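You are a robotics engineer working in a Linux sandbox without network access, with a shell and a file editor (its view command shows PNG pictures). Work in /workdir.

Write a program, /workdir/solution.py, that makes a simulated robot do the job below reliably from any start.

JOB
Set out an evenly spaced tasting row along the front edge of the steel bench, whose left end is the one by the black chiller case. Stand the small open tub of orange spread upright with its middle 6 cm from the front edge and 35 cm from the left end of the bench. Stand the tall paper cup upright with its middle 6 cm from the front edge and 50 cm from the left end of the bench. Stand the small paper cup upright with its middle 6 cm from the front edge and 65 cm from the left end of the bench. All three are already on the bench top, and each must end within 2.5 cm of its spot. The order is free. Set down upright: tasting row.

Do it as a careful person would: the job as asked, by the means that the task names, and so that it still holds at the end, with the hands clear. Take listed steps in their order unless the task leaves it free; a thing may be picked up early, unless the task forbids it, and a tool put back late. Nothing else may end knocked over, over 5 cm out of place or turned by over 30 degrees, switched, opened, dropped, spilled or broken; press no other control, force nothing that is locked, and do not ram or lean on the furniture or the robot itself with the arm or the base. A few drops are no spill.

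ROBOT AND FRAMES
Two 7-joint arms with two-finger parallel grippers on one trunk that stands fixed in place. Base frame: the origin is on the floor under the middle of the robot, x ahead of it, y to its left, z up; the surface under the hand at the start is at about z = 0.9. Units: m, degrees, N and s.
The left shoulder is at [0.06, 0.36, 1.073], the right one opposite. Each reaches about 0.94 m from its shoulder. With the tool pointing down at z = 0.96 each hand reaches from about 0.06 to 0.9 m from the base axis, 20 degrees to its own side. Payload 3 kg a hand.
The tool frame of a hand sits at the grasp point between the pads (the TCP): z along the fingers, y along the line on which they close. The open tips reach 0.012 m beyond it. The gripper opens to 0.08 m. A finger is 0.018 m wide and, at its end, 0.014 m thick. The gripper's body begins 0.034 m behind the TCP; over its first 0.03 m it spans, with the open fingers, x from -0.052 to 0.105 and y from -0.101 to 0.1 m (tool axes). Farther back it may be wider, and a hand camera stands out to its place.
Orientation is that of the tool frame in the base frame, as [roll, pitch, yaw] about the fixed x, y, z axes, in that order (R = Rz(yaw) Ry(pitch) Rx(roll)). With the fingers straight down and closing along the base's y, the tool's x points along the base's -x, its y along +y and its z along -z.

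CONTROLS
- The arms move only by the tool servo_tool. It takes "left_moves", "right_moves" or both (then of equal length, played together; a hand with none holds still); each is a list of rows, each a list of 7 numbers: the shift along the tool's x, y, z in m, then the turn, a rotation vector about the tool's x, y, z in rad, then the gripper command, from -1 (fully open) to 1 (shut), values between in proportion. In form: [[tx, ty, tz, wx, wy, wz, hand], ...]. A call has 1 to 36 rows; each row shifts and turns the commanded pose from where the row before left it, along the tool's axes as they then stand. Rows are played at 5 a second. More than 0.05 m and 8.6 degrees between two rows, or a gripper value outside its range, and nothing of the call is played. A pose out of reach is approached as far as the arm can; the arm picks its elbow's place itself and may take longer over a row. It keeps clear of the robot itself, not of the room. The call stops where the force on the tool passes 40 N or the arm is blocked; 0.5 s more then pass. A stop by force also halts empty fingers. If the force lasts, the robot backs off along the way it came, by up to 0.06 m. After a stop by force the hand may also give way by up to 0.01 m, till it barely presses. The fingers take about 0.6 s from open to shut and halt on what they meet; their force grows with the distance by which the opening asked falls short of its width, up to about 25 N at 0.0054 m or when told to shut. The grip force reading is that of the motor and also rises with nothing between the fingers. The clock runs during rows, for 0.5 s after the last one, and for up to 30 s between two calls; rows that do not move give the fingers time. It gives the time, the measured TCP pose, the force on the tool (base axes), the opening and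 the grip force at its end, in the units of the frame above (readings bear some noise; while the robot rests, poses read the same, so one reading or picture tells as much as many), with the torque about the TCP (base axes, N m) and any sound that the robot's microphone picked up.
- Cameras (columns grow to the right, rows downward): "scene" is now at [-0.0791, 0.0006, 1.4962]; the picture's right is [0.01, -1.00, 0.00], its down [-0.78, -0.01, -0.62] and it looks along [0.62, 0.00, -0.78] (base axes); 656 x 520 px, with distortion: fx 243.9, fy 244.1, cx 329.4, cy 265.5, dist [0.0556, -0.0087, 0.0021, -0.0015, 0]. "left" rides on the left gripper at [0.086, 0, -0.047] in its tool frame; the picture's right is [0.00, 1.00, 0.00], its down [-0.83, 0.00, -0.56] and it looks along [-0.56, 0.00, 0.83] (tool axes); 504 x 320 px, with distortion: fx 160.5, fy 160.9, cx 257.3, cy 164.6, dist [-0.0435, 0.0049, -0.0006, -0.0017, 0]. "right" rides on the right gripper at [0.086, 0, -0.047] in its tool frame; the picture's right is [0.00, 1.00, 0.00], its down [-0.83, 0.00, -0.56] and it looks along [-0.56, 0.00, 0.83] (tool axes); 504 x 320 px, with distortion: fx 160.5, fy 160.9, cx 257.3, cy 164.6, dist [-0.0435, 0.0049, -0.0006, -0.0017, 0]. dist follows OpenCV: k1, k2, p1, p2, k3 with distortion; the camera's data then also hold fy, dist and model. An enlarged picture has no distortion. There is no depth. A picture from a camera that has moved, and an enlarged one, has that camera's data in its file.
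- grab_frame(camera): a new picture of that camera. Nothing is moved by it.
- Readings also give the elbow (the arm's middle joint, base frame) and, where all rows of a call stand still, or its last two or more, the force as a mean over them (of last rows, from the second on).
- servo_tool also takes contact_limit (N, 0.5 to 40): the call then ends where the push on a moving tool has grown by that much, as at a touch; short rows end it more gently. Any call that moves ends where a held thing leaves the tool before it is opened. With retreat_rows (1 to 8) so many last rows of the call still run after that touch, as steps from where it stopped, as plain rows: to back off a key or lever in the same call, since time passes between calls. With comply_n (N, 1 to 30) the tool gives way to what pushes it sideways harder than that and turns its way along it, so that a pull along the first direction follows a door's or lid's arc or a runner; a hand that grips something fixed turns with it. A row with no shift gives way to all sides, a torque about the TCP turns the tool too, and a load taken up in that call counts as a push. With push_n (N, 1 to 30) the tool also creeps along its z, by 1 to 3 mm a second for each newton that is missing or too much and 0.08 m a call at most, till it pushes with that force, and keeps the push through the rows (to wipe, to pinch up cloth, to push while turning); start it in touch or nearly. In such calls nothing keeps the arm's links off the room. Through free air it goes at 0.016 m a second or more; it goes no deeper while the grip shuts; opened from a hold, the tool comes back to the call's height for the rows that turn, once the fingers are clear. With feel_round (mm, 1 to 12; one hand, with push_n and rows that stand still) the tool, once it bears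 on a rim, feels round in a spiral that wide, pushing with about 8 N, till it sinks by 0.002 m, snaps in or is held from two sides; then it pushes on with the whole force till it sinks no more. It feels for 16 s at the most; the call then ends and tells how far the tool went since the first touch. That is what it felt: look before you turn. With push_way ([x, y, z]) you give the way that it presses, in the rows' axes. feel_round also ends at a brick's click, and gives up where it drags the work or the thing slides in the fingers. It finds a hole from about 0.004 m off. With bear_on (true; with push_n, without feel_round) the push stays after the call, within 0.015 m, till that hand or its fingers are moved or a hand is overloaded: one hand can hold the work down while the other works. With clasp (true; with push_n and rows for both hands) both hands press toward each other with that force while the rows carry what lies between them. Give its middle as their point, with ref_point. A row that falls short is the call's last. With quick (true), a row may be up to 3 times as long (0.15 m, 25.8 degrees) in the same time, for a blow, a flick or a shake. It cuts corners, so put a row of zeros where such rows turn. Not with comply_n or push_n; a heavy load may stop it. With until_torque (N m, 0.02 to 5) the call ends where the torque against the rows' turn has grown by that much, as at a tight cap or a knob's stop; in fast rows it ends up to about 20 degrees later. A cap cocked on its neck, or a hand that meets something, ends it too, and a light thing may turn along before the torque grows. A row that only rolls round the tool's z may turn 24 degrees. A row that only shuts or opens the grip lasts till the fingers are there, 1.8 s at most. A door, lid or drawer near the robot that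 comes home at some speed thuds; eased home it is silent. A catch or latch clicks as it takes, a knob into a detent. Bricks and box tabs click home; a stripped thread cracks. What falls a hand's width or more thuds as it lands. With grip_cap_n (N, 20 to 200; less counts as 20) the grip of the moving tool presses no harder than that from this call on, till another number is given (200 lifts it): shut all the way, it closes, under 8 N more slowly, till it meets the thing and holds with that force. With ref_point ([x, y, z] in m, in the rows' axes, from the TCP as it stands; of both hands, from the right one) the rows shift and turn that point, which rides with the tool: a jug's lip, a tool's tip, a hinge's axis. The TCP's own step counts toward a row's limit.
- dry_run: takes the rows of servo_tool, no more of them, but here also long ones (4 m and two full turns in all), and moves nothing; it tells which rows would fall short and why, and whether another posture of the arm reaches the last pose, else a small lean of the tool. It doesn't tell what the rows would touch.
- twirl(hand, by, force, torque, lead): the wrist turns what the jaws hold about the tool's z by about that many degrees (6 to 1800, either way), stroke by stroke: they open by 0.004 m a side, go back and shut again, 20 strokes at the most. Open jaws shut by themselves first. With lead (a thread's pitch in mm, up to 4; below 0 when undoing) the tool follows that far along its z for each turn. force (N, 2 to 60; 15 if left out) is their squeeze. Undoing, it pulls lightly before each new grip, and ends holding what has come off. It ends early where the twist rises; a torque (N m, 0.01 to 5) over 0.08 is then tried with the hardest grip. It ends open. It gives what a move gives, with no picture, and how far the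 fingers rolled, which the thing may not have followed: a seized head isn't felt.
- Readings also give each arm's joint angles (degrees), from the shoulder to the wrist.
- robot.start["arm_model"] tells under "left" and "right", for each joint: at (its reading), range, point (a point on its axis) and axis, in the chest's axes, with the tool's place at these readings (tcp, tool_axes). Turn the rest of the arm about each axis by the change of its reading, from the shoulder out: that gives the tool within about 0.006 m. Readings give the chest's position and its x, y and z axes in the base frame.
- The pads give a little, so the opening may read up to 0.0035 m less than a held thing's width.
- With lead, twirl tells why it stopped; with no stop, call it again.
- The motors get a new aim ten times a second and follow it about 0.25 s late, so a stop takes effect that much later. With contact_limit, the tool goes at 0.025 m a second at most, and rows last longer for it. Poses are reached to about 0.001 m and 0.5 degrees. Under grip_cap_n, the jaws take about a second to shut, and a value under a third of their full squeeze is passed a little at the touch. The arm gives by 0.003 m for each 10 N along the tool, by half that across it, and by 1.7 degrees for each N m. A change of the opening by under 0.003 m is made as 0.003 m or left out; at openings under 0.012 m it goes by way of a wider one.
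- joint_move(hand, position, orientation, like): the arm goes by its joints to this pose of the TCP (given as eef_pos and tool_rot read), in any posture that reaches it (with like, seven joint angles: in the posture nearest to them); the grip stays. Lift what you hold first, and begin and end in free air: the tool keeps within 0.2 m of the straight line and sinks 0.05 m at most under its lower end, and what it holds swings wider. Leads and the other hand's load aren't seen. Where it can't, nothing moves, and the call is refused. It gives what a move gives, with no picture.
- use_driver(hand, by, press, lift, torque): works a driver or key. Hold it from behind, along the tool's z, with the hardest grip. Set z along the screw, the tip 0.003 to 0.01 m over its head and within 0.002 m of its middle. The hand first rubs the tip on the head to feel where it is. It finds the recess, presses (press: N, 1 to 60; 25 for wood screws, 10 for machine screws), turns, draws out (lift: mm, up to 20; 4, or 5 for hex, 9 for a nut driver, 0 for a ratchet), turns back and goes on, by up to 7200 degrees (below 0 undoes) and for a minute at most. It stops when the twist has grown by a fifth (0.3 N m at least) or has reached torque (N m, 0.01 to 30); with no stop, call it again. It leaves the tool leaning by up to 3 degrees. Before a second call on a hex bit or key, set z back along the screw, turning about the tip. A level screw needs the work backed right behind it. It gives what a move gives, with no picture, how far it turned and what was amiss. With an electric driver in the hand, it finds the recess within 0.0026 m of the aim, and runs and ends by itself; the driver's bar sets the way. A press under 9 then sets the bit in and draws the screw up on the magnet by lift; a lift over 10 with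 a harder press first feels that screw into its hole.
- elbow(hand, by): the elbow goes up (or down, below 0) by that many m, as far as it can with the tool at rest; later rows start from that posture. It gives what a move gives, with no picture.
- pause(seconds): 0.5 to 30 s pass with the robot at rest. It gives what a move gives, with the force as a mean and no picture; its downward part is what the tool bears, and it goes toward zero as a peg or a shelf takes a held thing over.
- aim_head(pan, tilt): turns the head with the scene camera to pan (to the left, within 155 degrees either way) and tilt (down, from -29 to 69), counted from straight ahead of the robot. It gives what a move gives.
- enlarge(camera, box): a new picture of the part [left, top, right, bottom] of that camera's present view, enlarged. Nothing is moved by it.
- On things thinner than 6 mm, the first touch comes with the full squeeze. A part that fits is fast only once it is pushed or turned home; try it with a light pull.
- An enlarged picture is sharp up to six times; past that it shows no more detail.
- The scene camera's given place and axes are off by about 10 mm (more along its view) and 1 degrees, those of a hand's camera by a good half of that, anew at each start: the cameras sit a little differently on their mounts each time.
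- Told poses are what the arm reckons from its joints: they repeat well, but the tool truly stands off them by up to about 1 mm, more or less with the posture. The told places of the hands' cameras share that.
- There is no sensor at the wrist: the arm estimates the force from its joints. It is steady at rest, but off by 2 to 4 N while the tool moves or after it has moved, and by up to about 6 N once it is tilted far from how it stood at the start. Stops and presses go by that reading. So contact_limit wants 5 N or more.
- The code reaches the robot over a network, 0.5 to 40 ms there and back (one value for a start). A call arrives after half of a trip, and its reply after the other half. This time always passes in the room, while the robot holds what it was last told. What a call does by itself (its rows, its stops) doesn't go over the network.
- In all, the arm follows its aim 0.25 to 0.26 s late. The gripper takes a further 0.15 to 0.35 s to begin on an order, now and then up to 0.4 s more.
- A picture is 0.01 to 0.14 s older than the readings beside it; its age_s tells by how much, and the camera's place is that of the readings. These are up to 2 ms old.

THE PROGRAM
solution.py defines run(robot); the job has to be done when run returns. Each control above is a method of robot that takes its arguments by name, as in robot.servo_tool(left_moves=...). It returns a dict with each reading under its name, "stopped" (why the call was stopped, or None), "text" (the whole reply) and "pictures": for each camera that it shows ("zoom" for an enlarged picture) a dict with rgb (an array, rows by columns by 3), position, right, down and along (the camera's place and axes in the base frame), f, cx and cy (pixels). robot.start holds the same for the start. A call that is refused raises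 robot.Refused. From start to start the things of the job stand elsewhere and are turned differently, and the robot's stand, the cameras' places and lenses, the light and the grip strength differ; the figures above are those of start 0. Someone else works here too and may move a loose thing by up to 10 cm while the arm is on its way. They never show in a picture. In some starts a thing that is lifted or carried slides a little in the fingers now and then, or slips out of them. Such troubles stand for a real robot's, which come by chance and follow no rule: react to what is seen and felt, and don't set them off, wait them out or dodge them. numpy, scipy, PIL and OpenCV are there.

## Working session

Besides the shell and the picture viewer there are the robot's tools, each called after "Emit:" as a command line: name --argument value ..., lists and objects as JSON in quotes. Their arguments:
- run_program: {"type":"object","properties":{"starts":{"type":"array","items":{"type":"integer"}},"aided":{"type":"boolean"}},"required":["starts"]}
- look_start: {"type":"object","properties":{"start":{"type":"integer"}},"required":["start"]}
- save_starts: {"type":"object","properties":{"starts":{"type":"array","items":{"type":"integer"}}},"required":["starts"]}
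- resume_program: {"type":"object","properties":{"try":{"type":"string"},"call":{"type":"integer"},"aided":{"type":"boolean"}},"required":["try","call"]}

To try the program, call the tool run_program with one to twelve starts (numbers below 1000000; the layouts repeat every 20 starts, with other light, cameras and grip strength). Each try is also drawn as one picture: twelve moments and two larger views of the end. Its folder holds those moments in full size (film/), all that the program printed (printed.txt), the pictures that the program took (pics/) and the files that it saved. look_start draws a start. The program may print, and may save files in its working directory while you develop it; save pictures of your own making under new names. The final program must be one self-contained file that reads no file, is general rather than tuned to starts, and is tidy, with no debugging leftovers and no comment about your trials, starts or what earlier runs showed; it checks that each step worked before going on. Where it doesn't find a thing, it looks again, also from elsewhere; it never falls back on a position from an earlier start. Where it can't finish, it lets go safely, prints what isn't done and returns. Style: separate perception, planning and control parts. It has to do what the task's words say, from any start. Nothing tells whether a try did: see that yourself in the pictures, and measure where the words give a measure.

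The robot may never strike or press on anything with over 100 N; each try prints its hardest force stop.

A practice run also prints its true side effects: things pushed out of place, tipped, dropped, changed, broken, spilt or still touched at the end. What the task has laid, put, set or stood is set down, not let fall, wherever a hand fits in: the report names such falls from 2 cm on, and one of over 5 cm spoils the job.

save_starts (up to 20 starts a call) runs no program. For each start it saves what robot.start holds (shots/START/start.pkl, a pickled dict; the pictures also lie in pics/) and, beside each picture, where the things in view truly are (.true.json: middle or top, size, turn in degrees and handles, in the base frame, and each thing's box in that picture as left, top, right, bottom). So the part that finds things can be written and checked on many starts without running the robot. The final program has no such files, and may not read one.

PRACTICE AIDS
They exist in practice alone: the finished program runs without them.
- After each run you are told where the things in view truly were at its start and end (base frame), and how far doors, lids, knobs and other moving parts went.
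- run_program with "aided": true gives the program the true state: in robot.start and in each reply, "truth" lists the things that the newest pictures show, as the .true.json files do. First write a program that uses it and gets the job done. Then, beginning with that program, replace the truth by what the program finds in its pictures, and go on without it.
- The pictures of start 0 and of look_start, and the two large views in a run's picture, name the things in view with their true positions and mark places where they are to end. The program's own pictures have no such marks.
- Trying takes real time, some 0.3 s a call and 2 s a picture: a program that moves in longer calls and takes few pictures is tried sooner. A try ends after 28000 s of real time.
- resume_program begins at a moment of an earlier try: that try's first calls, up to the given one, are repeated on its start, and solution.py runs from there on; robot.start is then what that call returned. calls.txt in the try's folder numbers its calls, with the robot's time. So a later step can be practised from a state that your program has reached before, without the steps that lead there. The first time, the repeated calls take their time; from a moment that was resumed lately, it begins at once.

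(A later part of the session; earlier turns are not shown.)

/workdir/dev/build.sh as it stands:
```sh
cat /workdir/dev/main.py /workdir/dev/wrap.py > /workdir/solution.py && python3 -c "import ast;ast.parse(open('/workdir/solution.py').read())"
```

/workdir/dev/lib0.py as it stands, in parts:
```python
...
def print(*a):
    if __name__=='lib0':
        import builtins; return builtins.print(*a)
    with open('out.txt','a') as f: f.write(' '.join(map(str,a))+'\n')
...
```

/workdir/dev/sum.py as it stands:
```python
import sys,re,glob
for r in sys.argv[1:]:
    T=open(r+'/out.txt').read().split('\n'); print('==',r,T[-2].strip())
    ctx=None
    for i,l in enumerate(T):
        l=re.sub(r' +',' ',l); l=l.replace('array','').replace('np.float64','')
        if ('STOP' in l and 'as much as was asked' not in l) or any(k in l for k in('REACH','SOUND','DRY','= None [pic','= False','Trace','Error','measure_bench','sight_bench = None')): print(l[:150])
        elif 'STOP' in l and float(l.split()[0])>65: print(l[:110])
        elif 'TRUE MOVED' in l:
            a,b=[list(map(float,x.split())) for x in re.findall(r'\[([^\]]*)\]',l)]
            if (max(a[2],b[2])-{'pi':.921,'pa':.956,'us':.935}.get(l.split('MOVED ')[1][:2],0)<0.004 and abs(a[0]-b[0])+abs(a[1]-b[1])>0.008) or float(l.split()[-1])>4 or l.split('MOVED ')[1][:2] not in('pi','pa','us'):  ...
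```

Emit:
run_program --starts '[9]' --aided true

```text
start 9: the program ran to its end; ended at 714 s after 591 calls; force stops 0; side effects: none; picture: runs/011_start9/film.png
truly, at the start (base frame, m): pimento spread tub middle [0.538, 0.094, 0.921], turned 179.0 degrees; packing bench top [0.725, -0.48, 0.9], turned -90.0 degrees; paper cup middle [0.453, -0.146, 0.956], turned -62.0 degrees; used tasting cup middle [0.413, -0.33, 0.935], turned 96.0 degrees; microwave power dial middle [0.74, 0.067, 1.094], turned to 180.0 degrees (shut 0.0, open 180.0); tub lid middle [0.645, -0.33, 0.904], turned -90.0 degrees; tub lid middle [0.645, -0.19, 0.904], turned -90.0 degrees; tub lid middle [0.645, -0.035, 1.03], turned -80.0 degrees; shop scale tare button middle [0.776, -0.26, 0.964], slid to -0.0 (shut 0.0, open 0.002); thermometer key middle [0.63, -0.48, 0.919], slid to -0.0 (shut 0.0, open 0.002); microwave timer dial middle [0.74, 0.067, 0.997], turned to 0.0 degrees (shut 0.0, open 300.0); print key middle [0.749, -0.435, 0.954], slid to -0.0 (shut 0.0, open 0.002); microwave door middle [0.768, 0.296, 1.041], turned to 0.0 degrees (shut 0.0, open 100.0); minestrone tub middle [0.645, -0.035, 0.966], turned -80.0 degrees; probe thermometer middle [0.63, -0.57, 0.909], turned -90.0 degrees; feed key middle [0.749, -0.505, 0.954], slid to -0.0 (shut 0.0, open 0.002)
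truly, at the end (base frame, m): pimento spread tub middle [0.375, 0.146, 0.921], turned 178.0 degrees; packing bench top [0.725, -0.48, 0.9], turned -90.0 degrees; paper cup middle [0.38, -0.003, 0.956], turned -63.0 degrees; used tasting cup middle [0.378, -0.154, 0.935], turned 98.0 degrees; cooling switch middle [0.306, 0.589, 1.175], turned to 24.0 degrees (shut -24.0, open 24.0); dip lid middle [0.62, 0.35, 0.905], turned -90.0 degrees; tub lid middle [0.645, -0.035, 1.03], turned -80.0 degrees; tub lid middle [0.645, -0.33, 0.904], turned -90.0 degrees; microwave door middle [0.768, 0.296, 1.041], turned to 0.0 degrees (shut 0.0, open 100.0); tub lid middle [0.645, -0.19, 0.904], turned -90.0 degrees
truly, parts that move: microwave power dial turns from 0 (shut) to 180 (open) degrees: 180 at the start, 180 to 180 on the way, 180 at the end; shop scale tare button slides from 0 (shut) to 2 (open) mm: -0 at the start, -0 to -0 on the way, -0 at the end; thermometer key slides from 0 (shut) to 2 (open) mm: -0 at the start, -0 to -0 on the way, -0 at the end; microwave timer dial turns from 0 (shut) to 300 (open) degrees: 0 at the start, 0 to 0 on the way, 0 at the end; print key slides from 0 (shut) to 2 (open) mm: -0 at the start, -0 to -0 on the way, -0 at the end; microwave door turns from 0 (shut) to 100 (open) degrees: 0 at the start, 0 to 0 on the way, 0 at the end; feed key slides from 0 (shut) to 2 (open) mm: -0 at the start, -0 to -0 on the way, -0 at the end; cooling switch turns from -24 (shut) to 24 (open) degrees: 24 at the start, 24 to 24 on the way, 24 at the end
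The tasting row is set out.
```

```bash
cd /workdir; python3 dev/sum.py runs/011_start*; grep "PUT\|SCEN\|choose_move\|transfer:" runs/011_start9/out.txt | sed 's/  */ /g; s/array//g' | cut -c1-130; python3 - <<'E'
import re,numpy as np
E=np.array([[float(x) for x in re.findall(r'E \[([^\]]*)\]',l)[0].split()] for l in open('runs/011_start9/out.txt') if ' . l ' in l])
print(E[np.argsort(-E[:,1])[:5]])
E
```

```text
== runs/011_start9 713.6 END
 5.6 search:smal = None [pic 8]
 52.9 measure_bench = (([0.3154, 0.4959]), (0.08), 'err', ([-4.6, -4.1])) 
 149.2 . l 6 [0.3446, 0.1088, 0.9651] F [1.0, 0.2, 0.1] op 0.0 E [0.04 0.38 1.4 ] STOP stopped in row 6 (left hand): the held thing left the tool; the
 260.9 . r 12 [0.3377, -0.0155, 1.0165] F [-0.4, 0.0, -0.2] op 0.002 E [ 0.02 -0.34 1.4 ] STOP stopped in row 
 262.2 . r 5 [0.3375, -0.0151, 1.0164] F [-0.9, -0.1, -0.4] op 0.002 E [ 0.02 -0.34 1.4 ] STOP stopped in row 
 391.5 pinch:smal = False 
 400.6 . r 5 [0.3322, -0.3702, 0.9796] F [0.7, 0.3, 1.6] op 0.0325 E [-0.11 -0.63 1.14] REACH 
 400.6 pinch:smal = False 
 409.9 . r 5 [0.3314, -0.3694, 0.9803] F [-0.9, 0.4, 1.5] op 0.0325 E [-0.11 -0.63 1.13] REACH 
 409.9 pinch:smal = False 
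 419.2 . r 5 [0.3305, -0.37, 0.9806] F [-1.0, 1.4, 1.4] op 0.0325 E [-0.11 -0.63 1.13] REACH 
 419.2 pinch:smal = False 
 498.6 DRY right hand would fall short: row 4, 5 (row 4: joint 2, 4 at its end (1 is at the shoulder); short by 0.011 m and 0.0 degrees; another postu
 508.4 . r 5 [0.3306, -0.3416, 0.9777] F [0.2, 0.5, 2.1] op 0.0322 E [-0.06 -0.65 1.16] REACH 
 508.4 pinch:smal = False 
 510.5 DRY right hand would fall short: row 4, 5, 6 (row 4: the arm would meet the robot's body; short by 0.029 m and 0.0 degrees; another posture of 
 510.5 DRY right hand would fall short: row 5, 6, 7, 8 (row 5: the arm would meet the robot's body; short by 0.101 m and 0.0 degrees; another posture 
 71.9 PUT tub of spread 0.06 0.35 25 True
 101.6 transfer:tub = (([0.3757, 0.1459]), ([-0.2, -0.1])) 
 101.6 PUT tub of spread 0.16 0.35 -25 True
 129.4 transfer:tub = (([0.4758, 0.1466]), ([99.9, 0.7])) 
 129.4 PUT tub of spread 0.06 0.35 50 True
 153.3 transfer:tub = (([0.402 , 0.1431]), ([26.2, -2.8])) 
 153.3 PUT tub of spread 0.06 0.35 50 True
 175.5 transfer:tub = (([0.3771, 0.145 ]), ([ 1.2, -1. ])) 
 175.5 PUT tub of spread 0.16 0.35 -45 True
 204.3 transfer:tub = (([0.4765, 0.1461]), ([1.007e+02, 1.000e-01])) 
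 204.3 PUT tub of spread 0.06 0.35 80 True
 234.2 transfer:tub = (([0.3753, 0.1457]), ([-0.5, -0.3])) 
 237.3 PUT tall paper cup 0.06 0.53 25 True
 265.9 transfer:tall = (([ 0.3798, -0.0335]), ([ 3.8, -29.4])) 
 265.9 PUT tall paper cup 0.14 0.53 -25 True
 287.1 transfer:tall = (([ 0.4607, -0.0344]), ([ 84.7, -30.3])) 
 287.1 PUT tall paper cup 0.06 0.53 50 True
 310.7 transfer:tall = (([ 0.3789, -0.0364]), ([ 2.9, -32.3])) 
 310.7 PUT tall paper cup 0.14 0.53 -45 True
 333.7 transfer:tall = (([ 0.4582, -0.0327]), ([ 82.1, -28.7])) 
 333.7 PUT tall paper cup 0.06 0.53 80 True
 360.0 transfer:tall = (([ 0.3744, -0.0395]), ([ -1.6, -35.5])) 
 360.0 PUT small paper cup 0.04 0.85 25 True
 383.6 transfer:smal = (([ 0.3606, -0.3569]), ([ -15.7, -202.8])) 
 383.6 PUT small paper cup 0.14 0.85 -25 True
 393.4 transfer:smal = (([ 0.3602, -0.3564]), ([ -16. , -202.4])) 
 393.4 PUT small paper cup 0.14 0.85 -25 True
 402.7 transfer:smal = (([ 0.3603, -0.3563]), ([ -16. , -202.2])) 
 402.7 PUT small paper cup 0.14 0.85 -25 True
 412.0 transfer:smal = (([ 0.3601, -0.3563]), ([ -16.1, -202.3])) 
 412.0 PUT small paper cup 0.14 0.85 -25 True
 421.4 transfer:smal = (([ 0.3599, -0.3567]), ([ -16.3, -202.6])) 
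 421.4 PUT small paper cup 0.14 0.85 -45 True
 446.4 transfer:smal = (([ 0.4571, -0.3513]), ([ 80.9, -197.3])) 
 446.4 PUT small paper cup 0.04 0.85 80 True
 475.9 transfer:smal = (([ 0.357 , -0.3552]), ([ -19.2, -201.1])) 
 475.9 SCEN near
 475.9 choose_move = ('tall paper cup', 0, [[0.374, -0.04], [0.376, -0.004]]) 
 498.6 transfer:tall = (([ 0.3816, -0.0032]), ([5.5, 0.9])) 
 498.6 choose_move = ('small paper cup', -25, [[0.357, -0.355], [0.376, -0.154]]) 
 510.5 transfer:smal = (([ 0.3572, -0.3547]), ([ -19.1, -200.7])) 
 510.5 choose_move = ('small paper cup', 45, [[0.357, -0.355], [0.376, -0.154]]) 
 540.2 transfer:smal = (([ 0.377 , -0.1521]), ([0.7, 1.9])) 
 558.4 PUT tall paper cup 0.15 0.5 0 True
 583.5 transfer:tall = (([ 0.4686, -0.0048]), ([92.6, -0.7])) 
 583.5 PUT small paper cup 0.06 0.585 0 True
 606.7 transfer:smal = (([ 0.3772, -0.0876]), ([ 1. , 66.5])) 
 606.7 PUT tall paper cup 0.06 0.5 0 True
 629.0 transfer:tall = (([ 0.3804, -0.0038]), ([4.4, 0.2])) 
 629.0 SCEN blocked
 629.0 choose_move = ('tall paper cup', 0, [[0.38, -0.004], [0.511, 0.006]]) 
 651.5 transfer:tall = (([0.5143, 0.0055]), ([138.3, 9.6])) 
 651.5 choose_move = ('small paper cup', 0, [[0.377, -0.088], [0.376, -0.154]]) 
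 674.0 transfer:smal = (([ 0.3784, -0.1536]), ([2.1, 0.4])) 
 674.0 choose_move = ('tall paper cup', 0, [[0.514, 0.006], [0.376, -0.004]]) 
 696.4 transfer:tall = (([ 0.3798, -0.0025]), ([3.7, 1.5])) 
[[-0.01  0.57  1.31]
 [-0.04  0.53  1.33]
 [ 0.04  0.51  1.36]
 [ 0.04  0.51  1.36]
 [ 0.07  0.51  1.36]]
```

```bash
cd /workdir && sh dev/build.sh
```

```text
(no output)
```

Emit:
run_program --starts '[1,2,5,12,13,14,15,16,17,18,19]' --aided true

```text
start 1: the program ran to its end; ended at 178 s after 131 calls; force stops 0; side effects: none; picture: runs/012_start1/film.png
truly, at the start (base frame, m): pimento spread tub middle [0.676, 0.102, 0.921], turned -90.0 degrees; packing bench top [0.825, -0.48, 0.9], turned -90.0 degrees; paper cup middle [0.561, -0.131, 0.956], turned 36.0 degrees; used tasting cup middle [0.521, -0.308, 0.935], turned -107.0 degrees; microwave power dial middle [0.84, 0.067, 1.094], turned to 180.0 degrees (shut 0.0, open 180.0); tub lid middle [0.745, -0.035, 1.03], turned -80.0 degrees; microwave timer dial middle [0.84, 0.067, 0.997], turned to 0.0 degrees (shut 0.0, open 300.0); tub lid middle [0.745, -0.33, 0.904], turned -90.0 degrees; minestrone tub middle [0.745, -0.035, 0.966], turned -80.0 degrees; thermometer key middle [0.73, -0.48, 0.919], slid to -0.0 (shut 0.0, open 0.002); microwave door middle [0.868, 0.296, 1.041], turned to 0.0 degrees (shut 0.0, open 100.0); probe thermometer middle [0.73, -0.57, 0.909], turned -90.0 degrees; dip lid middle [0.72, 0.35, 0.905], turned -90.0 degrees; tub lid middle [0.745, -0.19, 0.904], turned -90.0 degrees; print key middle [0.849, -0.435, 0.954], slid to -0.0 (shut 0.0, open 0.002); shop scale tare button middle [0.876, -0.26, 0.964], slid to -0.0 (shut 0.0,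 open 0.002)
truly, at the end (base frame, m): pimento spread tub middle [0.474, 0.147, 0.921], turned -88.0 degrees; packing bench top [0.825, -0.48, 0.9], turned -90.0 degrees; paper cup middle [0.477, -0.003, 0.956], turned 38.0 degrees; used tasting cup middle [0.477, -0.152, 0.935], turned -106.0 degrees; thermostat dial middle [0.37, 0.589, 1.255], turned to 60.0 degrees (shut 0.0, open 180.0); cooling switch middle [0.406, 0.589, 1.175], turned to 24.0 degrees (shut -24.0, open 24.0); case light switch middle [0.335, 0.589, 1.175], turned to 24.0 degrees (shut -24.0, open 24.0)
truly, parts that move: microwave power dial turns from 0 (shut) to 180 (open) degrees: 180 at the start, 180 to 180 on the way, 180 at the end; microwave timer dial turns from 0 (shut) to 300 (open) degrees: 0 at the start, 0 to 0 on the way, 0 at the end; thermometer key slides from 0 (shut) to 2 (open) mm: -0 at the start, -0 to -0 on the way, -0 at the end; microwave door turns from 0 (shut) to 100 (open) degrees: 0 at the start, 0 to 0 on the way, 0 at the end; print key slides from 0 (shut) to 2 (open) mm: -0 at the start, -0 to -0 on the way, -0 at the end; shop scale tare button slides from 0 (shut) to 2 (open) mm: -0 at the start, -0 to -0 on the way, -0 at the end; feed key slides from 0 (shut) to 2 (open) mm: -0 at the start, -0 to -0 on the way, -0 at the end; printer switch turns from -24 (shut) to 24 (open) degrees: -24 at the start, -24 to -24 on the way, -24 at the end
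The tasting row is set out.

start 2: the program ran to its end; ended at 178 s after 131 calls; force stops 0; side effects: none; picture: runs/012_start2/film.png
truly, at the start (base frame, m): pimento spread tub middle [0.734, 0.246, 0.921], turned 86.0 degrees; packing bench top [0.925, -0.38, 0.9], turned -90.0 degrees; paper cup middle [0.663, -0.039, 0.956], turned -99.0 degrees; used tasting cup middle [0.708, -0.23, 0.935], turned 5.0 degrees; tub lid middle [0.845, 0.065, 1.03], turned -80.0 degrees; microwave power dial middle [0.94, 0.166, 1.094], turned to 180.0 degrees (shut 0.0, open 180.0); minestrone tub middle [0.845, 0.065, 0.966], turned -80.0 degrees; tub lid middle [0.845, -0.23, 0.904], turned -90.0 degrees; microwave timer dial middle [0.94, 0.166, 0.997], turned to 0.0 degrees (shut 0.0, open 300.0); thermometer key middle [0.83, -0.38, 0.919], slid to -0.0 (shut 0.0, open 0.002); dip lid middle [0.82, 0.45, 0.905], turned -90.0 degrees; microwave door middle [0.968, 0.396, 1.041], turned to 0.0 degrees (shut 0.0, open 100.0); probe thermometer middle [0.83, -0.47, 0.909], turned -90.0 degrees; tub lid middle [0.845, -0.09, 0.904], turned -90.0 degrees; print key middle [0.949, -0.335, 0.954], slid to -0.0 (shut 0.0, open 0.002); shop scale tare button middle [0.976, -0.16, 0.964], slid to -0.0 (shut 0.0, open 0.002)
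truly, at the end (base frame, m): pimento spread tub middle [0.574, 0.247, 0.921], turned 86.0 degrees; packing bench top [0.925, -0.38, 0.9], turned -90.0 degrees; paper cup middle [0.577, 0.096, 0.956], turned -101.0 degrees; used tasting cup middle [0.576, -0.054, 0.935], turned 1.0 degrees; cooling switch middle [0.506, 0.689, 1.175], turned to 24.0 degrees (shut -24.0, open 24.0)
truly, parts that move: microwave power dial turns from 0 (shut) to 180 (open) degrees: 180 at the start, 180 to 180 on the way, 180 at the end; microwave timer dial turns from 0 (shut) to 300 (open) degrees: 0 at the start, 0 to 0 on the way, 0 at the end; thermometer key slides from 0 (shut) to 2 (open) mm: -0 at the start, -0 to -0 on the way, -0 at the end; microwave door turns from 0 (shut) to 100 (open) degrees: 0 at the start, 0 to 0 on the way, 0 at the end; print key slides from 0 (shut) to 2 (open) mm: -0 at the start, -0 to -0 on the way, -0 at the end; shop scale tare button slides from 0 (shut) to 2 (open) mm: -0 at the start, -0 to -0 on the way, -0 at the end; printer switch turns from -24 (shut) to 24 (open) degrees: -24 at the start, -24 to -24 on the way, -24 at the end; feed key slides from 0 (shut) to 2 (open) mm: -0 at the start, -0 to -0 on the way, -0 at the end
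The tasting row is set out.

start 5: the program ran to its end; ended at 182 s after 133 calls; force stops 0; side effects: none; picture: runs/012_start5/film.png
truly, at the start (base frame, m): pimento spread tub middle [0.72, 0.114, 0.921], turned -179.0 degrees; packing bench top [0.825, -0.48, 0.9], turned -90.0 degrees; paper cup middle [0.578, -0.178, 0.956], turned 37.0 degrees; used tasting cup middle [0.622, -0.339, 0.935], turned 162.0 degrees; tub lid middle [0.745, -0.035, 1.03], turned -80.0 degrees; microwave power dial middle [0.84, 0.067, 1.094], turned to 180.0 degrees (shut 0.0, open 180.0); minestrone tub middle [0.745, -0.035, 0.966], turned -80.0 degrees; microwave timer dial middle [0.84, 0.067, 0.997], turned to 0.0 degrees (shut 0.0, open 300.0); tub lid middle [0.745, -0.33, 0.904], turned -90.0 degrees; tub lid middle [0.745, -0.19, 0.904], turned -90.0 degrees; microwave door middle [0.868, 0.296, 1.041], turned to 0.0 degrees (shut 0.0, open 100.0); dip lid middle [0.72, 0.35, 0.905], turned -90.0 degrees; thermometer key middle [0.73, -0.48, 0.919], slid to -0.0 (shut 0.0, open 0.002); probe thermometer middle [0.73, -0.57, 0.909], turned -90.0 degrees; shop scale tare button middle [0.876, -0.26, 0.964], slid to -0.0 (shut 0.0, open 0.002); print key middle [0.849, -0.435, 0.954], slid to -0.0 (shut 0.0, open 0.002)
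truly, at the end (base frame, m): pimento spread tub middle [0.472, 0.145, 0.921], turned -180.0 degrees; packing bench top [0.825, -0.48, 0.9], turned -90.0 degrees; paper cup middle [0.477, -0.005, 0.956], turned 38.0 degrees; used tasting cup middle [0.476, -0.157, 0.935], turned 161.0 degrees; thermostat dial middle [0.37, 0.589, 1.255], turned to 60.0 degrees (shut 0.0, open 180.0); cooling switch middle [0.406, 0.589, 1.175], turned to 24.0 degrees (shut -24.0, open 24.0); case light switch middle [0.335, 0.589, 1.175], turned to 24.0 degrees (shut -24.0, open 24.0)
truly, parts that move: microwave power dial turns from 0 (shut) to 180 (open) degrees: 180 at the start, 180 to 180 on the way, 180 at the end; microwave timer dial turns from 0 (shut) to 300 (open) degrees: 0 at the start, 0 to 0 on the way, 0 at the end; microwave door turns from 0 (shut) to 100 (open) degrees: 0 at the start, 0 to 0 on the way, 0 at the end; thermometer key slides from 0 (shut) to 2 (open) mm: -0 at the start, -0 to -0 on the way, -0 at the end; shop scale tare button slides from 0 (shut) to 2 (open) mm: -0 at the start, -0 to -0 on the way, -0 at the end; print key slides from 0 (shut) to 2 (open) mm: -0 at the start, -0 to -0 on the way, -0 at the end; microwave turntable turns from 0 (shut) to 90 (open) degrees: 0 at the start, 0 to 0 on the way, 0 at the end; feed key slides from 0 (shut) to 2 (open) mm: -0 at the start, -0 to -0 on the way, -0 at the end
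The tasting row is set out.

start 12: the program ran to its end; ended at 183 s after 143 calls; force stops 0; side effects: none; picture: runs/012_start12/film.png
truly, at the start (base frame, m): pimento spread tub middle [0.586, 0.193, 0.921], turned -17.0 degrees; packing bench top [0.775, -0.43, 0.9], turned -90.0 degrees; paper cup middle [0.547, -0.117, 0.956], turned 45.0 degrees; used tasting cup middle [0.497, -0.256, 0.935], turned -80.0 degrees; microwave power dial middle [0.79, 0.116, 1.094], turned to 180.0 degrees (shut 0.0, open 180.0); tub lid middle [0.695, -0.28, 0.904], turned -90.0 degrees; tub lid middle [0.695, 0.015, 1.03], turned -80.0 degrees; tub lid middle [0.695, -0.14, 0.904], turned -90.0 degrees; microwave door middle [0.818, 0.346, 1.041], turned to 0.0 degrees (shut 0.0, open 100.0); microwave timer dial middle [0.79, 0.116, 0.997], turned to 0.0 degrees (shut 0.0, open 300.0); thermometer key middle [0.68, -0.43, 0.919], slid to -0.0 (shut 0.0, open 0.002); minestrone tub middle [0.695, 0.015, 0.966], turned -80.0 degrees; shop scale tare button middle [0.826, -0.21, 0.964], slid to -0.0 (shut 0.0, open 0.002); dip lid middle [0.67, 0.4, 0.905], turned -90.0 degrees; probe thermometer middle [0.68, -0.52, 0.909], turned -90.0 degrees; print key middle [0.799, -0.385, 0.954], slid to -0.0 (shut 0.0, open 0.002)
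truly, at the end (base frame, m): pimento spread tub middle [0.424, 0.197, 0.921], turned -18.0 degrees; packing bench top [0.775, -0.43, 0.9], turned -90.0 degrees; paper cup middle [0.427, 0.046, 0.956], turned 45.0 degrees; used tasting cup middle [0.425, -0.102, 0.935], turned -81.0 degrees; thermostat dial middle [0.32, 0.639, 1.255], turned to 60.0 degrees (shut 0.0, open 180.0); cooling switch middle [0.356, 0.639, 1.175], turned to 24.0 degrees (shut -24.0, open 24.0); case light switch middle [0.285, 0.639, 1.175], turned to 24.0 degrees (shut -24.0, open 24.0)
truly, parts that move: microwave power dial turns from 0 (shut) to 180 (open) degrees: 180 at the start, 180 to 180 on the way, 180 at the end; microwave door turns from 0 (shut) to 100 (open) degrees: 0 at the start, 0 to 0 on the way, 0 at the end; microwave timer dial turns from 0 (shut) to 300 (open) degrees: 0 at the start, 0 to 0 on the way, 0 at the end; thermometer key slides from 0 (shut) to 2 (open) mm: -0 at the start, -0 to -0 on the way, -0 at the end; shop scale tare button slides from 0 (shut) to 2 (open) mm: -0 at the start, -0 to -0 on the way, -0 at the end; print key slides from 0 (shut) to 2 (open) mm: -0 at the start, -0 to -0 on the way, -0 at the end; feed key slides from 0 (shut) to 2 (open) mm: -0 at the start, -0 to -0 on the way, -0 at the end; printer switch turns from -24 (shut) to 24 (open) degrees: -24 at the start, -24 to -24 on the way, -24 at the end
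The tasting row is set out.

start 13: the program ran to its end; ended at 183 s after 140 calls; force stops 0; side effects: none; picture: runs/012_start13/film.png
truly, at the start (base frame, m): pimento spread tub middle [0.758, 0.196, 0.921], turned 15.0 degrees; packing bench top [0.875, -0.43, 0.9], turned -90.0 degrees; paper cup middle [0.585, -0.157, 0.956], turned 50.0 degrees; used tasting cup middle [0.536, -0.286, 0.935], turned -116.0 degrees; dip lid middle [0.77, 0.4, 0.905], turned -90.0 degrees; tub lid middle [0.795, 0.015, 1.03], turned -80.0 degrees; thermometer key middle [0.78, -0.43, 0.919], slid to -0.0 (shut 0.0, open 0.002); microwave power dial middle [0.89, 0.117, 1.094], turned to 180.0 degrees (shut 0.0, open 180.0); minestrone tub middle [0.795, 0.015, 0.966], turned -80.0 degrees; tub lid middle [0.795, -0.28, 0.904], turned -90.0 degrees; cooling switch middle [0.456, 0.639, 1.175], turned to 24.0 degrees (shut -24.0, open 24.0); probe thermometer middle [0.78, -0.52, 0.909], turned -90.0 degrees; microwave timer dial middle [0.89, 0.117, 0.997], turned to 0.0 degrees (shut 0.0, open 300.0); microwave door middle [0.918, 0.346, 1.041], turned to 0.0 degrees (shut 0.0, open 100.0); case light switch middle [0.385, 0.639, 1.175], turned to 24.0 degrees (shut -24.0, open 24.0); thermostat dial middle [0.42, 0.639, 1.255], turned to 60.0 degrees (shut 0.0, open 180.0)
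truly, at the end (base frame, m): pimento spread tub middle [0.523, 0.195, 0.921], turned 14.0 degrees; packing bench top [0.875, -0.43, 0.9], turned -90.0 degrees; paper cup middle [0.527, 0.045, 0.956], turned 60.0 degrees; used tasting cup middle [0.526, -0.105, 0.935], turned -109.0 degrees
truly, parts that move: thermometer key slides from 0 (shut) to 2 (open) mm: -0 at the start, -0 to -0 on the way, -0 at the end; microwave power dial turns from 0 (shut) to 180 (open) degrees: 180 at the start, 180 to 180 on the way, 180 at the end; cooling switch turns from -24 (shut) to 24 (open) degrees: 24 at the start, 24 to 24 on the way, 24 at the end; microwave timer dial turns from 0 (shut) to 300 (open) degrees: 0 at the start, 0 to 0 on the way, 0 at the end; microwave door turns from 0 (shut) to 100 (open) degrees: 0 at the start, 0 to 0 on the way, 0 at the end; case light switch turns from -24 (shut) to 24 (open) degrees: 24 at the start, 24 to 24 on the way, 24 at the end; thermostat dial turns from 0 (shut) to 180 (open) degrees: 60 at the start, 60 to 60 on the way, 60 at the end; print key slides from 0 (shut) to 2 (open) mm: -0 at the start, -0 to -0 on the way, -0 at the end
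The tasting row is set out.

start 14: the program ran to its end; ended at 186 s after 142 calls; force stops 0; side effects: none; picture: runs/012_start14/film.png
truly, at the start (base frame, m): pimento spread tub middle [0.622, 0.137, 0.921], turned -94.0 degrees; packing bench top [0.775, -0.48, 0.9], turned -90.0 degrees; paper cup middle [0.554, -0.157, 0.956], turned -56.0 degrees; used tasting cup middle [0.569, -0.301, 0.935], turned -172.0 degrees; thermometer key middle [0.68, -0.48, 0.919], slid to -0.0 (shut 0.0, open 0.002); tub lid middle [0.695, -0.33, 0.904], turned -90.0 degrees; probe thermometer middle [0.68, -0.57, 0.909], turned -90.0 degrees; print key middle [0.799, -0.435, 0.954], slid to -0.0 (shut 0.0, open 0.002); microwave power dial middle [0.79, 0.067, 1.094], turned to 180.0 degrees (shut 0.0, open 180.0); feed key middle [0.799, -0.505, 0.954], slid to -0.0 (shut 0.0, open 0.002); tub lid middle [0.695, -0.19, 0.904], turned -90.0 degrees; printer switch middle [0.77, -0.52, 0.918], turned to -24.0 degrees (shut -24.0, open 24.0); shop scale tare button middle [0.826, -0.26, 0.964], slid to -0.0 (shut 0.0, open 0.002); tub lid middle [0.695, -0.035, 1.03], turned -80.0 degrees; microwave door middle [0.818, 0.296, 1.041], turned to 0.0 degrees (shut 0.0, open 100.0); dip lid middle [0.67, 0.35, 0.905], turned -90.0 degrees
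truly, at the end (base frame, m): pimento spread tub middle [0.427, 0.145, 0.921], turned -95.0 degrees; packing bench top [0.775, -0.48, 0.9], turned -90.0 degrees; paper cup middle [0.429, -0.004, 0.956], turned -58.0 degrees; used tasting cup middle [0.425, -0.154, 0.935], turned -175.0 degrees; thermostat dial middle [0.32, 0.589, 1.255], turned to 60.0 degrees (shut 0.0, open 180.0); cooling switch middle [0.356, 0.589, 1.175], turned to 24.0 degrees (shut -24.0, open 24.0); case light switch middle [0.285, 0.589, 1.175], turned to 24.0 degrees (shut -24.0, open 24.0); dip lid middle [0.67, 0.35, 0.905], turned -90.0 degrees
truly, parts that move: thermometer key slides from 0 (shut) to 2 (open) mm: -0 at the start, -0 to -0 on the way, -0 at the end; print key slides from 0 (shut) to 2 (open) mm: -0 at the start, -0 to -0 on the way, -0 at the end; microwave power dial turns from 0 (shut) to 180 (open) degrees: 180 at the start, 180 to 180 on the way, 180 at the end; feed key slides from 0 (shut) to 2 (open) mm: -0 at the start, -0 to -0 on the way, -0 at the end; printer switch turns from -24 (shut) to 24 (open) degrees: -24 at the start, -24 to -24 on the way, -24 at the end; shop scale tare button slides from 0 (shut) to 2 (open) mm: -0 at the start, -0 to -0 on the way, -0 at the end; microwave door turns from 0 (shut) to 100 (open) degrees: 0 at the start, 0 to 0 on the way, 0 at the end; thermostat dial turns from 0 (shut) to 180 (open) degrees: 60 at the start, 60 to 60 on the way, 60 at the end
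The tasting row is set out.

start 15: the program ran to its end; ended at 188 s after 144 calls; force stops 0; side effects: none; picture: runs/012_start15/film.png
truly, at the start (base frame, m): pimento spread tub middle [0.64, 0.18, 0.921], turned -90.0 degrees; packing bench top [0.825, -0.43, 0.9], turned -90.0 degrees; paper cup middle [0.622, -0.171, 0.956], turned -175.0 degrees; used tasting cup middle [0.625, -0.284, 0.935], turned -155.0 degrees; tub lid middle [0.745, 0.015, 1.03], turned -80.0 degrees; microwave power dial middle [0.84, 0.116, 1.094], turned to 180.0 degrees (shut 0.0, open 180.0); tub lid middle [0.745, -0.14, 0.904], turned -90.0 degrees; dip lid middle [0.72, 0.4, 0.905], turned -90.0 degrees; minestrone tub middle [0.745, 0.015, 0.966], turned -80.0 degrees; tub lid middle [0.745, -0.28, 0.904], turned -90.0 degrees; microwave timer dial middle [0.84, 0.116, 0.997], turned to 0.0 degrees (shut 0.0, open 300.0); microwave door middle [0.868, 0.346, 1.041], turned to 0.0 degrees (shut 0.0, open 100.0); cooling switch middle [0.406, 0.639, 1.175], turned to 24.0 degrees (shut -24.0, open 24.0); thermostat dial middle [0.37, 0.639, 1.255], turned to 60.0 degrees (shut 0.0, open 180.0); shop scale tare button middle [0.876, -0.21, 0.964], slid to -0.0 (shut 0.0, open 0.002); thermometer key middle [0.73, -0.43, 0.919], slid to -0.0 (shut 0.0, open 0.002)
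truly, at the end (base frame, m): pimento spread tub middle [0.475, 0.196, 0.921], turned -90.0 degrees; packing bench top [0.825, -0.43, 0.9], turned -90.0 degrees; paper cup middle [0.478, 0.049, 0.956], turned -173.0 degrees; used tasting cup middle [0.476, -0.102, 0.935], turned -155.0 degrees; cooling switch middle [0.406, 0.639, 1.175], turned to 24.0 degrees (shut -24.0, open 24.0)
truly, parts that move: microwave power dial turns from 0 (shut) to 180 (open) degrees: 180 at the start, 180 to 180 on the way, 180 at the end; microwave timer dial turns from 0 (shut) to 300 (open) degrees: 0 at the start, 0 to 0 on the way, 0 at the end; microwave door turns from 0 (shut) to 100 (open) degrees: 0 at the start, 0 to 0 on the way, 0 at the end; cooling switch turns from -24 (shut) to 24 (open) degrees: 24 at the start, 24 to 24 on the way, 24 at the end; thermostat dial turns from 0 (shut) to 180 (open) degrees: 60 at the start, 60 to 60 on the way, 60 at the end; shop scale tare button slides from 0 (shut) to 2 (open) mm: -0 at the start, -0 to -0 on the way, -0 at the end; thermometer key slides from 0 (shut) to 2 (open) mm: -0 at the start, -0 to -0 on the way, -0 at the end; case light switch turns from -24 (shut) to 24 (open) degrees: 24 at the start, 24 to 24 on the way, 24 at the end
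The tasting row is set out.

start 16: the program ran to its end; ended at 179 s after 135 calls; force stops 0; side effects: none; picture: runs/012_start16/film.png
truly, at the start (base frame, m): pimento spread tub middle [0.673, 0.128, 0.921], turned -93.0 degrees; packing bench top [0.775, -0.48, 0.9], turned -90.0 degrees; paper cup middle [0.488, -0.144, 0.956], turned -48.0 degrees; used tasting cup middle [0.446, -0.325, 0.935], turned 28.0 degrees; tub lid middle [0.695, -0.035, 1.03], turned -80.0 degrees; tub lid middle [0.695, -0.33, 0.904], turned -90.0 degrees; tub lid middle [0.695, -0.19, 0.904], turned -90.0 degrees; microwave power dial middle [0.79, 0.066, 1.094], turned to 180.0 degrees (shut 0.0, open 180.0); shop scale tare button middle [0.826, -0.26, 0.964], slid to -0.0 (shut 0.0, open 0.002); minestrone tub middle [0.695, -0.035, 0.966], turned -80.0 degrees; thermometer key middle [0.68, -0.48, 0.919], slid to -0.0 (shut 0.0, open 0.002); print key middle [0.799, -0.435, 0.954], slid to -0.0 (shut 0.0, open 0.002); microwave timer dial middle [0.79, 0.066, 0.997], turned to 0.0 degrees (shut 0.0, open 300.0); microwave door middle [0.818, 0.296, 1.041], turned to 0.0 degrees (shut 0.0, open 100.0); probe thermometer middle [0.68, -0.57, 0.909], turned -90.0 degrees; dip lid middle [0.67, 0.35, 0.905], turned -90.0 degrees
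truly, at the end (base frame, m): pimento spread tub middle [0.425, 0.146, 0.921], turned -91.0 degrees; packing bench top [0.775, -0.48, 0.9], turned -90.0 degrees; paper cup middle [0.427, -0.004, 0.956], turned -48.0 degrees; used tasting cup middle [0.426, -0.155, 0.935], turned 28.0 degrees; cooling switch middle [0.356, 0.589, 1.175], turned to 24.0 degrees (shut -24.0, open 24.0); dip lid middle [0.67, 0.35, 0.905], turned -90.0 degrees
truly, parts that move: microwave power dial turns from 0 (shut) to 180 (open) degrees: 180 at the start, 180 to 180 on the way, 180 at the end; shop scale tare button slides from 0 (shut) to 2 (open) mm: -0 at the start, -0 to -0 on the way, -0 at the end; thermometer key slides from 0 (shut) to 2 (open) mm: -0 at the start, -0 to -0 on the way, -0 at the end; print key slides from 0 (shut) to 2 (open) mm: -0 at the start, -0 to -0 on the way, -0 at the end; microwave timer dial turns from 0 (shut) to 300 (open) degrees: 0 at the start, 0 to 0 on the way, 0 at the end; microwave door turns from 0 (shut) to 100 (open) degrees: 0 at the start, 0 to 0 on the way, 0 at the end; thermostat dial turns from 0 (shut) to 180 (open) degrees: 60 at the start, 60 to 60 on the way, 60 at the end; cooling switch turns from -24 (shut) to 24 (open) degrees: 24 at the start, 24 to 24 on the way, 24 at the end
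The tasting row is set out.

start 17: the program ran to its end; ended at 179 s after 134 calls; force stops 0; side effects: none; picture: runs/012_start17/film.png
truly, at the start (base frame, m): pimento spread tub middle [0.671, 0.18, 0.921], turned -170.0 degrees; packing bench top [0.775, -0.43, 0.9], turned -90.0 degrees; paper cup middle [0.532, -0.156, 0.956], turned -64.0 degrees; used tasting cup middle [0.53, -0.27, 0.935], turned -90.0 degrees; tub lid middle [0.695, 0.015, 1.03], turned -80.0 degrees; thermometer key middle [0.68, -0.43, 0.919], slid to -0.0 (shut 0.0, open 0.002); tub lid middle [0.695, -0.28, 0.904], turned -90.0 degrees; microwave power dial middle [0.79, 0.117, 1.094], turned to 180.0 degrees (shut 0.0, open 180.0); probe thermometer middle [0.68, -0.52, 0.909], turned -90.0 degrees; minestrone tub middle [0.695, 0.015, 0.966], turned -80.0 degrees; microwave timer dial middle [0.79, 0.117, 0.997], turned to 0.0 degrees (shut 0.0, open 300.0); print key middle [0.799, -0.385, 0.954], slid to -0.0 (shut 0.0, open 0.002); tub lid middle [0.695, -0.14, 0.904], turned -90.0 degrees; feed key middle [0.799, -0.455, 0.954], slid to -0.0 (shut 0.0, open 0.002); printer switch middle [0.77, -0.47, 0.918], turned to -24.0 degrees (shut -24.0, open 24.0); shop scale tare button middle [0.826, -0.21, 0.964], slid to -0.0 (shut 0.0, open 0.002)
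truly, at the end (base frame, m): pimento spread tub middle [0.424, 0.196, 0.921], turned -169.0 degrees; packing bench top [0.775, -0.43, 0.9], turned -90.0 degrees; paper cup middle [0.428, 0.044, 0.956], turned -63.0 degrees; used tasting cup middle [0.426, -0.106, 0.935], turned -90.0 degrees; cooling switch middle [0.356, 0.639, 1.175], turned to 24.0 degrees (shut -24.0, open 24.0)
truly, parts that move: thermometer key slides from 0 (shut) to 2 (open) mm: -0 at the start, -0 to -0 on the way, -0 at the end; microwave power dial turns from 0 (shut) to 180 (open) degrees: 180 at the start, 180 to 180 on the way, 180 at the end; microwave timer dial turns from 0 (shut) to 300 (open) degrees: 0 at the start, 0 to 0 on the way, 0 at the end; print key slides from 0 (shut) to 2 (open) mm: -0 at the start, -0 to -0 on the way, -0 at the end; feed key slides from 0 (shut) to 2 (open) mm: -0 at the start, -0 to -0 on the way, -0 at the end; printer switch turns from -24 (shut) to 24 (open) degrees: -24 at the start, -24 to -24 on the way, -24 at the end; shop scale tare button slides from 0 (shut) to 2 (open) mm: -0 at the start, -0 to -0 on the way, -0 at the end; top bench drawer unit drawer slides from 0 (shut) to 635 (open) mm: 0 at the start, 0 to 0 on the way, 0 at the end
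The tasting row is set out.

start 18: the program ran to its end; ended at 181 s after 133 calls; force stops 0; side effects: none; picture: runs/012_start18/film.png
truly, at the start (base frame, m): pimento spread tub middle [0.54, 0.18, 0.921], turned -90.0 degrees; packing bench top [0.725, -0.43, 0.9], turned -90.0 degrees; paper cup middle [0.475, -0.141, 0.956], turned -92.0 degrees; used tasting cup middle [0.498, -0.256, 0.935], turned -105.0 degrees; microwave power dial middle [0.74, 0.117, 1.094], turned to 180.0 degrees (shut 0.0, open 180.0); microwave timer dial middle [0.74, 0.117, 0.997], turned to 0.0 degrees (shut 0.0, open 300.0); microwave door middle [0.768, 0.346, 1.041], turned to 0.0 degrees (shut 0.0, open 100.0); tub lid middle [0.645, 0.015, 1.03], turned -80.0 degrees; tub lid middle [0.645, -0.28, 0.904], turned -90.0 degrees; shop scale tare button middle [0.776, -0.21, 0.964], slid to -0.0 (shut 0.0, open 0.002); print key middle [0.749, -0.385, 0.954], slid to -0.0 (shut 0.0, open 0.002); thermometer key middle [0.63, -0.43, 0.919], slid to -0.0 (shut 0.0, open 0.002); minestrone tub middle [0.645, 0.015, 0.966], turned -80.0 degrees; tub lid middle [0.645, -0.14, 0.904], turned -90.0 degrees; feed key middle [0.749, -0.455, 0.954], slid to -0.0 (shut 0.0, open 0.002); probe thermometer middle [0.63, -0.52, 0.909], turned -90.0 degrees
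truly, at the end (base frame, m): pimento spread tub middle [0.373, 0.194, 0.921], turned -89.0 degrees; packing bench top [0.725, -0.43, 0.9], turned -90.0 degrees; paper cup middle [0.377, 0.045, 0.956], turned -91.0 degrees; used tasting cup middle [0.377, -0.105, 0.935], turned -106.0 degrees; dip lid middle [0.62, 0.4, 0.905], turned -90.0 degrees; thermometer key middle [0.63, -0.43, 0.919], slid to -0.0 (shut 0.0, open 0.002); tub lid middle [0.645, -0.28, 0.904], turned -90.0 degrees; microwave power dial middle [0.74, 0.117, 1.094], turned to 180.0 degrees (shut 0.0, open 180.0); microwave door middle [0.768, 0.346, 1.041], turned to 0.0 degrees (shut 0.0, open 100.0); tub lid middle [0.645, 0.015, 1.03], turned -80.0 degrees; probe thermometer middle [0.63, -0.52, 0.909], turned -90.0 degrees
truly, parts that move: microwave power dial turns from 0 (shut) to 180 (open) degrees: 180 at the start, 180 to 180 on the way, 180 at the end; microwave timer dial turns from 0 (shut) to 300 (open) degrees: 0 at the start, 0 to 0 on the way, 0 at the end; microwave door turns from 0 (shut) to 100 (open) degrees: 0 at the start, 0 to 0 on the way, 0 at the end; shop scale tare button slides from 0 (shut) to 2 (open) mm: -0 at the start, -0 to -0 on the way, -0 at the end; print key slides from 0 (shut) to 2 (open) mm: -0 at the start, -0 to -0 on the way, -0 at the end; thermometer key slides from 0 (shut) to 2 (open) mm: -0 at the start, -0 to -0 on the way, -0 at the end; feed key slides from 0 (shut) to 2 (open) mm: -0 at the start, -0 to -0 on the way, -0 at the end; printer switch turns from -24 (shut) to 24 (open) degrees: -24 at the start, -24 to -24 on the way, -24 at the end
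The tasting row is set out.

start 19: the program ran to its end; ended at 179 s after 133 calls; force stops 0; side effects: none; picture: runs/012_start19/film.png
truly, at the start (base frame, m): pimento spread tub middle [0.61, 0.19, 0.921], turned -107.0 degrees; packing bench top [0.725, -0.43, 0.9], turned -90.0 degrees; paper cup middle [0.492, -0.132, 0.956], turned -134.0 degrees; used tasting cup middle [0.49, -0.288, 0.935], turned -62.0 degrees; microwave door middle [0.768, 0.346, 1.041], turned to 0.0 degrees (shut 0.0, open 100.0); microwave power dial middle [0.74, 0.116, 1.094], turned to 180.0 degrees (shut 0.0, open 180.0); shop scale tare button middle [0.776, -0.21, 0.964], slid to -0.0 (shut 0.0, open 0.002); microwave timer dial middle [0.74, 0.116, 0.997], turned to 0.0 degrees (shut 0.0, open 300.0); tub lid middle [0.645, -0.28, 0.904], turned -90.0 degrees; print key middle [0.749, -0.385, 0.954], slid to -0.0 (shut 0.0, open 0.002); tub lid middle [0.645, 0.015, 1.03], turned -80.0 degrees; dip lid middle [0.62, 0.4, 0.905], turned -90.0 degrees; tub lid middle [0.645, -0.14, 0.904], turned -90.0 degrees; thermometer key middle [0.63, -0.43, 0.919], slid to -0.0 (shut 0.0, open 0.002); feed key middle [0.749, -0.455, 0.954], slid to -0.0 (shut 0.0, open 0.002); probe thermometer middle [0.63, -0.52, 0.909], turned -90.0 degrees
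truly, at the end (base frame, m): pimento spread tub middle [0.375, 0.194, 0.921], turned -108.0 degrees; packing bench top [0.725, -0.43, 0.9], turned -90.0 degrees; paper cup middle [0.377, 0.044, 0.956], turned -135.0 degrees; used tasting cup middle [0.376, -0.105, 0.935], turned -64.0 degrees; dip lid middle [0.62, 0.4, 0.905], turned -90.0 degrees; thermometer key middle [0.63, -0.43, 0.919], slid to -0.0 (shut 0.0, open 0.002); tub lid middle [0.645, -0.28, 0.904], turned -90.0 degrees; microwave power dial middle [0.74, 0.116, 1.094], turned to 180.0 degrees (shut 0.0, open 180.0); microwave door middle [0.768, 0.346, 1.041], turned to 0.0 degrees (shut 0.0, open 100.0); tub lid middle [0.645, 0.015, 1.03], turned -80.0 degrees; probe thermometer middle [0.63, -0.52, 0.909], turned -90.0 degrees
truly, parts that move: microwave door turns from 0 (shut) to 100 (open) degrees: 0 at the start, 0 to 0 on the way, 0 at the end; microwave power dial turns from 0 (shut) to 180 (open) degrees: 180 at the start, 180 to 180 on the way, 180 at the end; shop scale tare button slides from 0 (shut) to 2 (open) mm: -0 at the start, -0 to -0 on the way, -0 at the end; microwave timer dial turns from 0 (shut) to 300 (open) degrees: 0 at the start, 0 to 0 on the way, 0 at the end; print key slides from 0 (shut) to 2 (open) mm: -0 at the start, -0 to -0 on the way, -0 at the end; thermometer key slides from 0 (shut) to 2 (open) mm: -0 at the start, -0 to -0 on the way, -0 at the end; feed key slides from 0 (shut) to 2 (open) mm: -0 at the start, -0 to -0 on the way, -0 at the end; printer switch turns from -24 (shut) to 24 (open) degrees: -24 at the start, -24 to -24 on the way, -24 at the end
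The tasting row is set out.
```

```bash
cd /workdir; python3 dev/sum.py runs/012_start* | sed 's/E \[[^]]*\]//' | cut -c1-130
```

```text
== runs/012_start1 178.5 END
 49.9 measure_bench = (([0.4123, 0.4962]), (0.23), 'err', ([-7.7, -3.8])) 
== runs/012_start12 183.0 END
 49.0 measure_bench = (([0.3678, 0.5465]), (-0.38), 'err', ([-2.2, -3.5])) 
 77.3 # TRUE MOVED pimento spread tub [0.586 0.193 0.921] -> [0.541 0.224 0.921] tilt 0
 77.3 measure:tub = None [pic 34]
 77.3 stands_still:tub = False 
 77.3 pinch:tub = False 
== runs/012_start13 182.8 END
 49.3 measure_bench = (([0.4659, 0.5452]), (-0.08), 'err', ([-4.1, -4.8])) 
 111.8 # TRUE MOVED paper cup [ 0.585 -0.157 0.956] -> [ 0.621 -0.206 0.956] tilt 0
 111.8 measure:tall = None [pic 41]
 111.8 stands_still:tall = False 
 111.8 pinch:tall = False 
== runs/012_start14 186.0 END
 49.3 measure_bench = (([0.3698, 0.4954]), (-0.45), 'err', ([-0.2, -4.6])) 
 109.3 # TRUE MOVED paper cup [ 0.554 -0.157 0.956] -> [ 0.5 -0.184 0.956] tilt 0
 109.3 measure:tall = None [pic 41]
 109.3 stands_still:tall = False 
 109.3 pinch:tall = False 
 109.3 search:tall = None [pic 43]
== runs/012_start15 188.2 END
 48.4 measure_bench = (([0.4158, 0.5469]), (-0.08), 'err', ([-4.2, -3.1])) 
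 77.1 # TRUE MOVED pimento spread tub [0.64 0.18 0.921] -> [0.661 0.106 0.921] tilt 0
 77.1 measure:tub = None [pic 34]
 77.1 stands_still:tub = False 
 77.1 pinch:tub = False 
== runs/012_start16 178.7 END
 5.4 search:smal = None [pic 8]
 52.0 measure_bench = (([0.3652, 0.4953]), (0.08), 'err', ([-4.8, -4.7])) 
== runs/012_start17 179.0 END
 48.1 measure_bench = (([0.3622, 0.5441]), (0.38), 'err', ([-7.8, -5.9])) 
== runs/012_start18 181.0 END
 50.6 measure_bench = (([0.313, 0.544]), (0.22), 'err', ([-7., -6.])) 
== runs/012_start19 179.2 END
 48.8 measure_bench = (([0.3168, 0.545 ]), (-0.15), 'err', ([-3.2, -5. ])) 
== runs/012_start2 177.7 END
 49.9 measure_bench = (([0.5138, 0.5968]), (0.15), 'err', ([-6.2, -3.2])) 
== runs/012_start5 182.1 END
 49.3 measure_bench = (([0.4128, 0.494 ]), (0.28), 'err', ([-7.2, -6. ])) 
```

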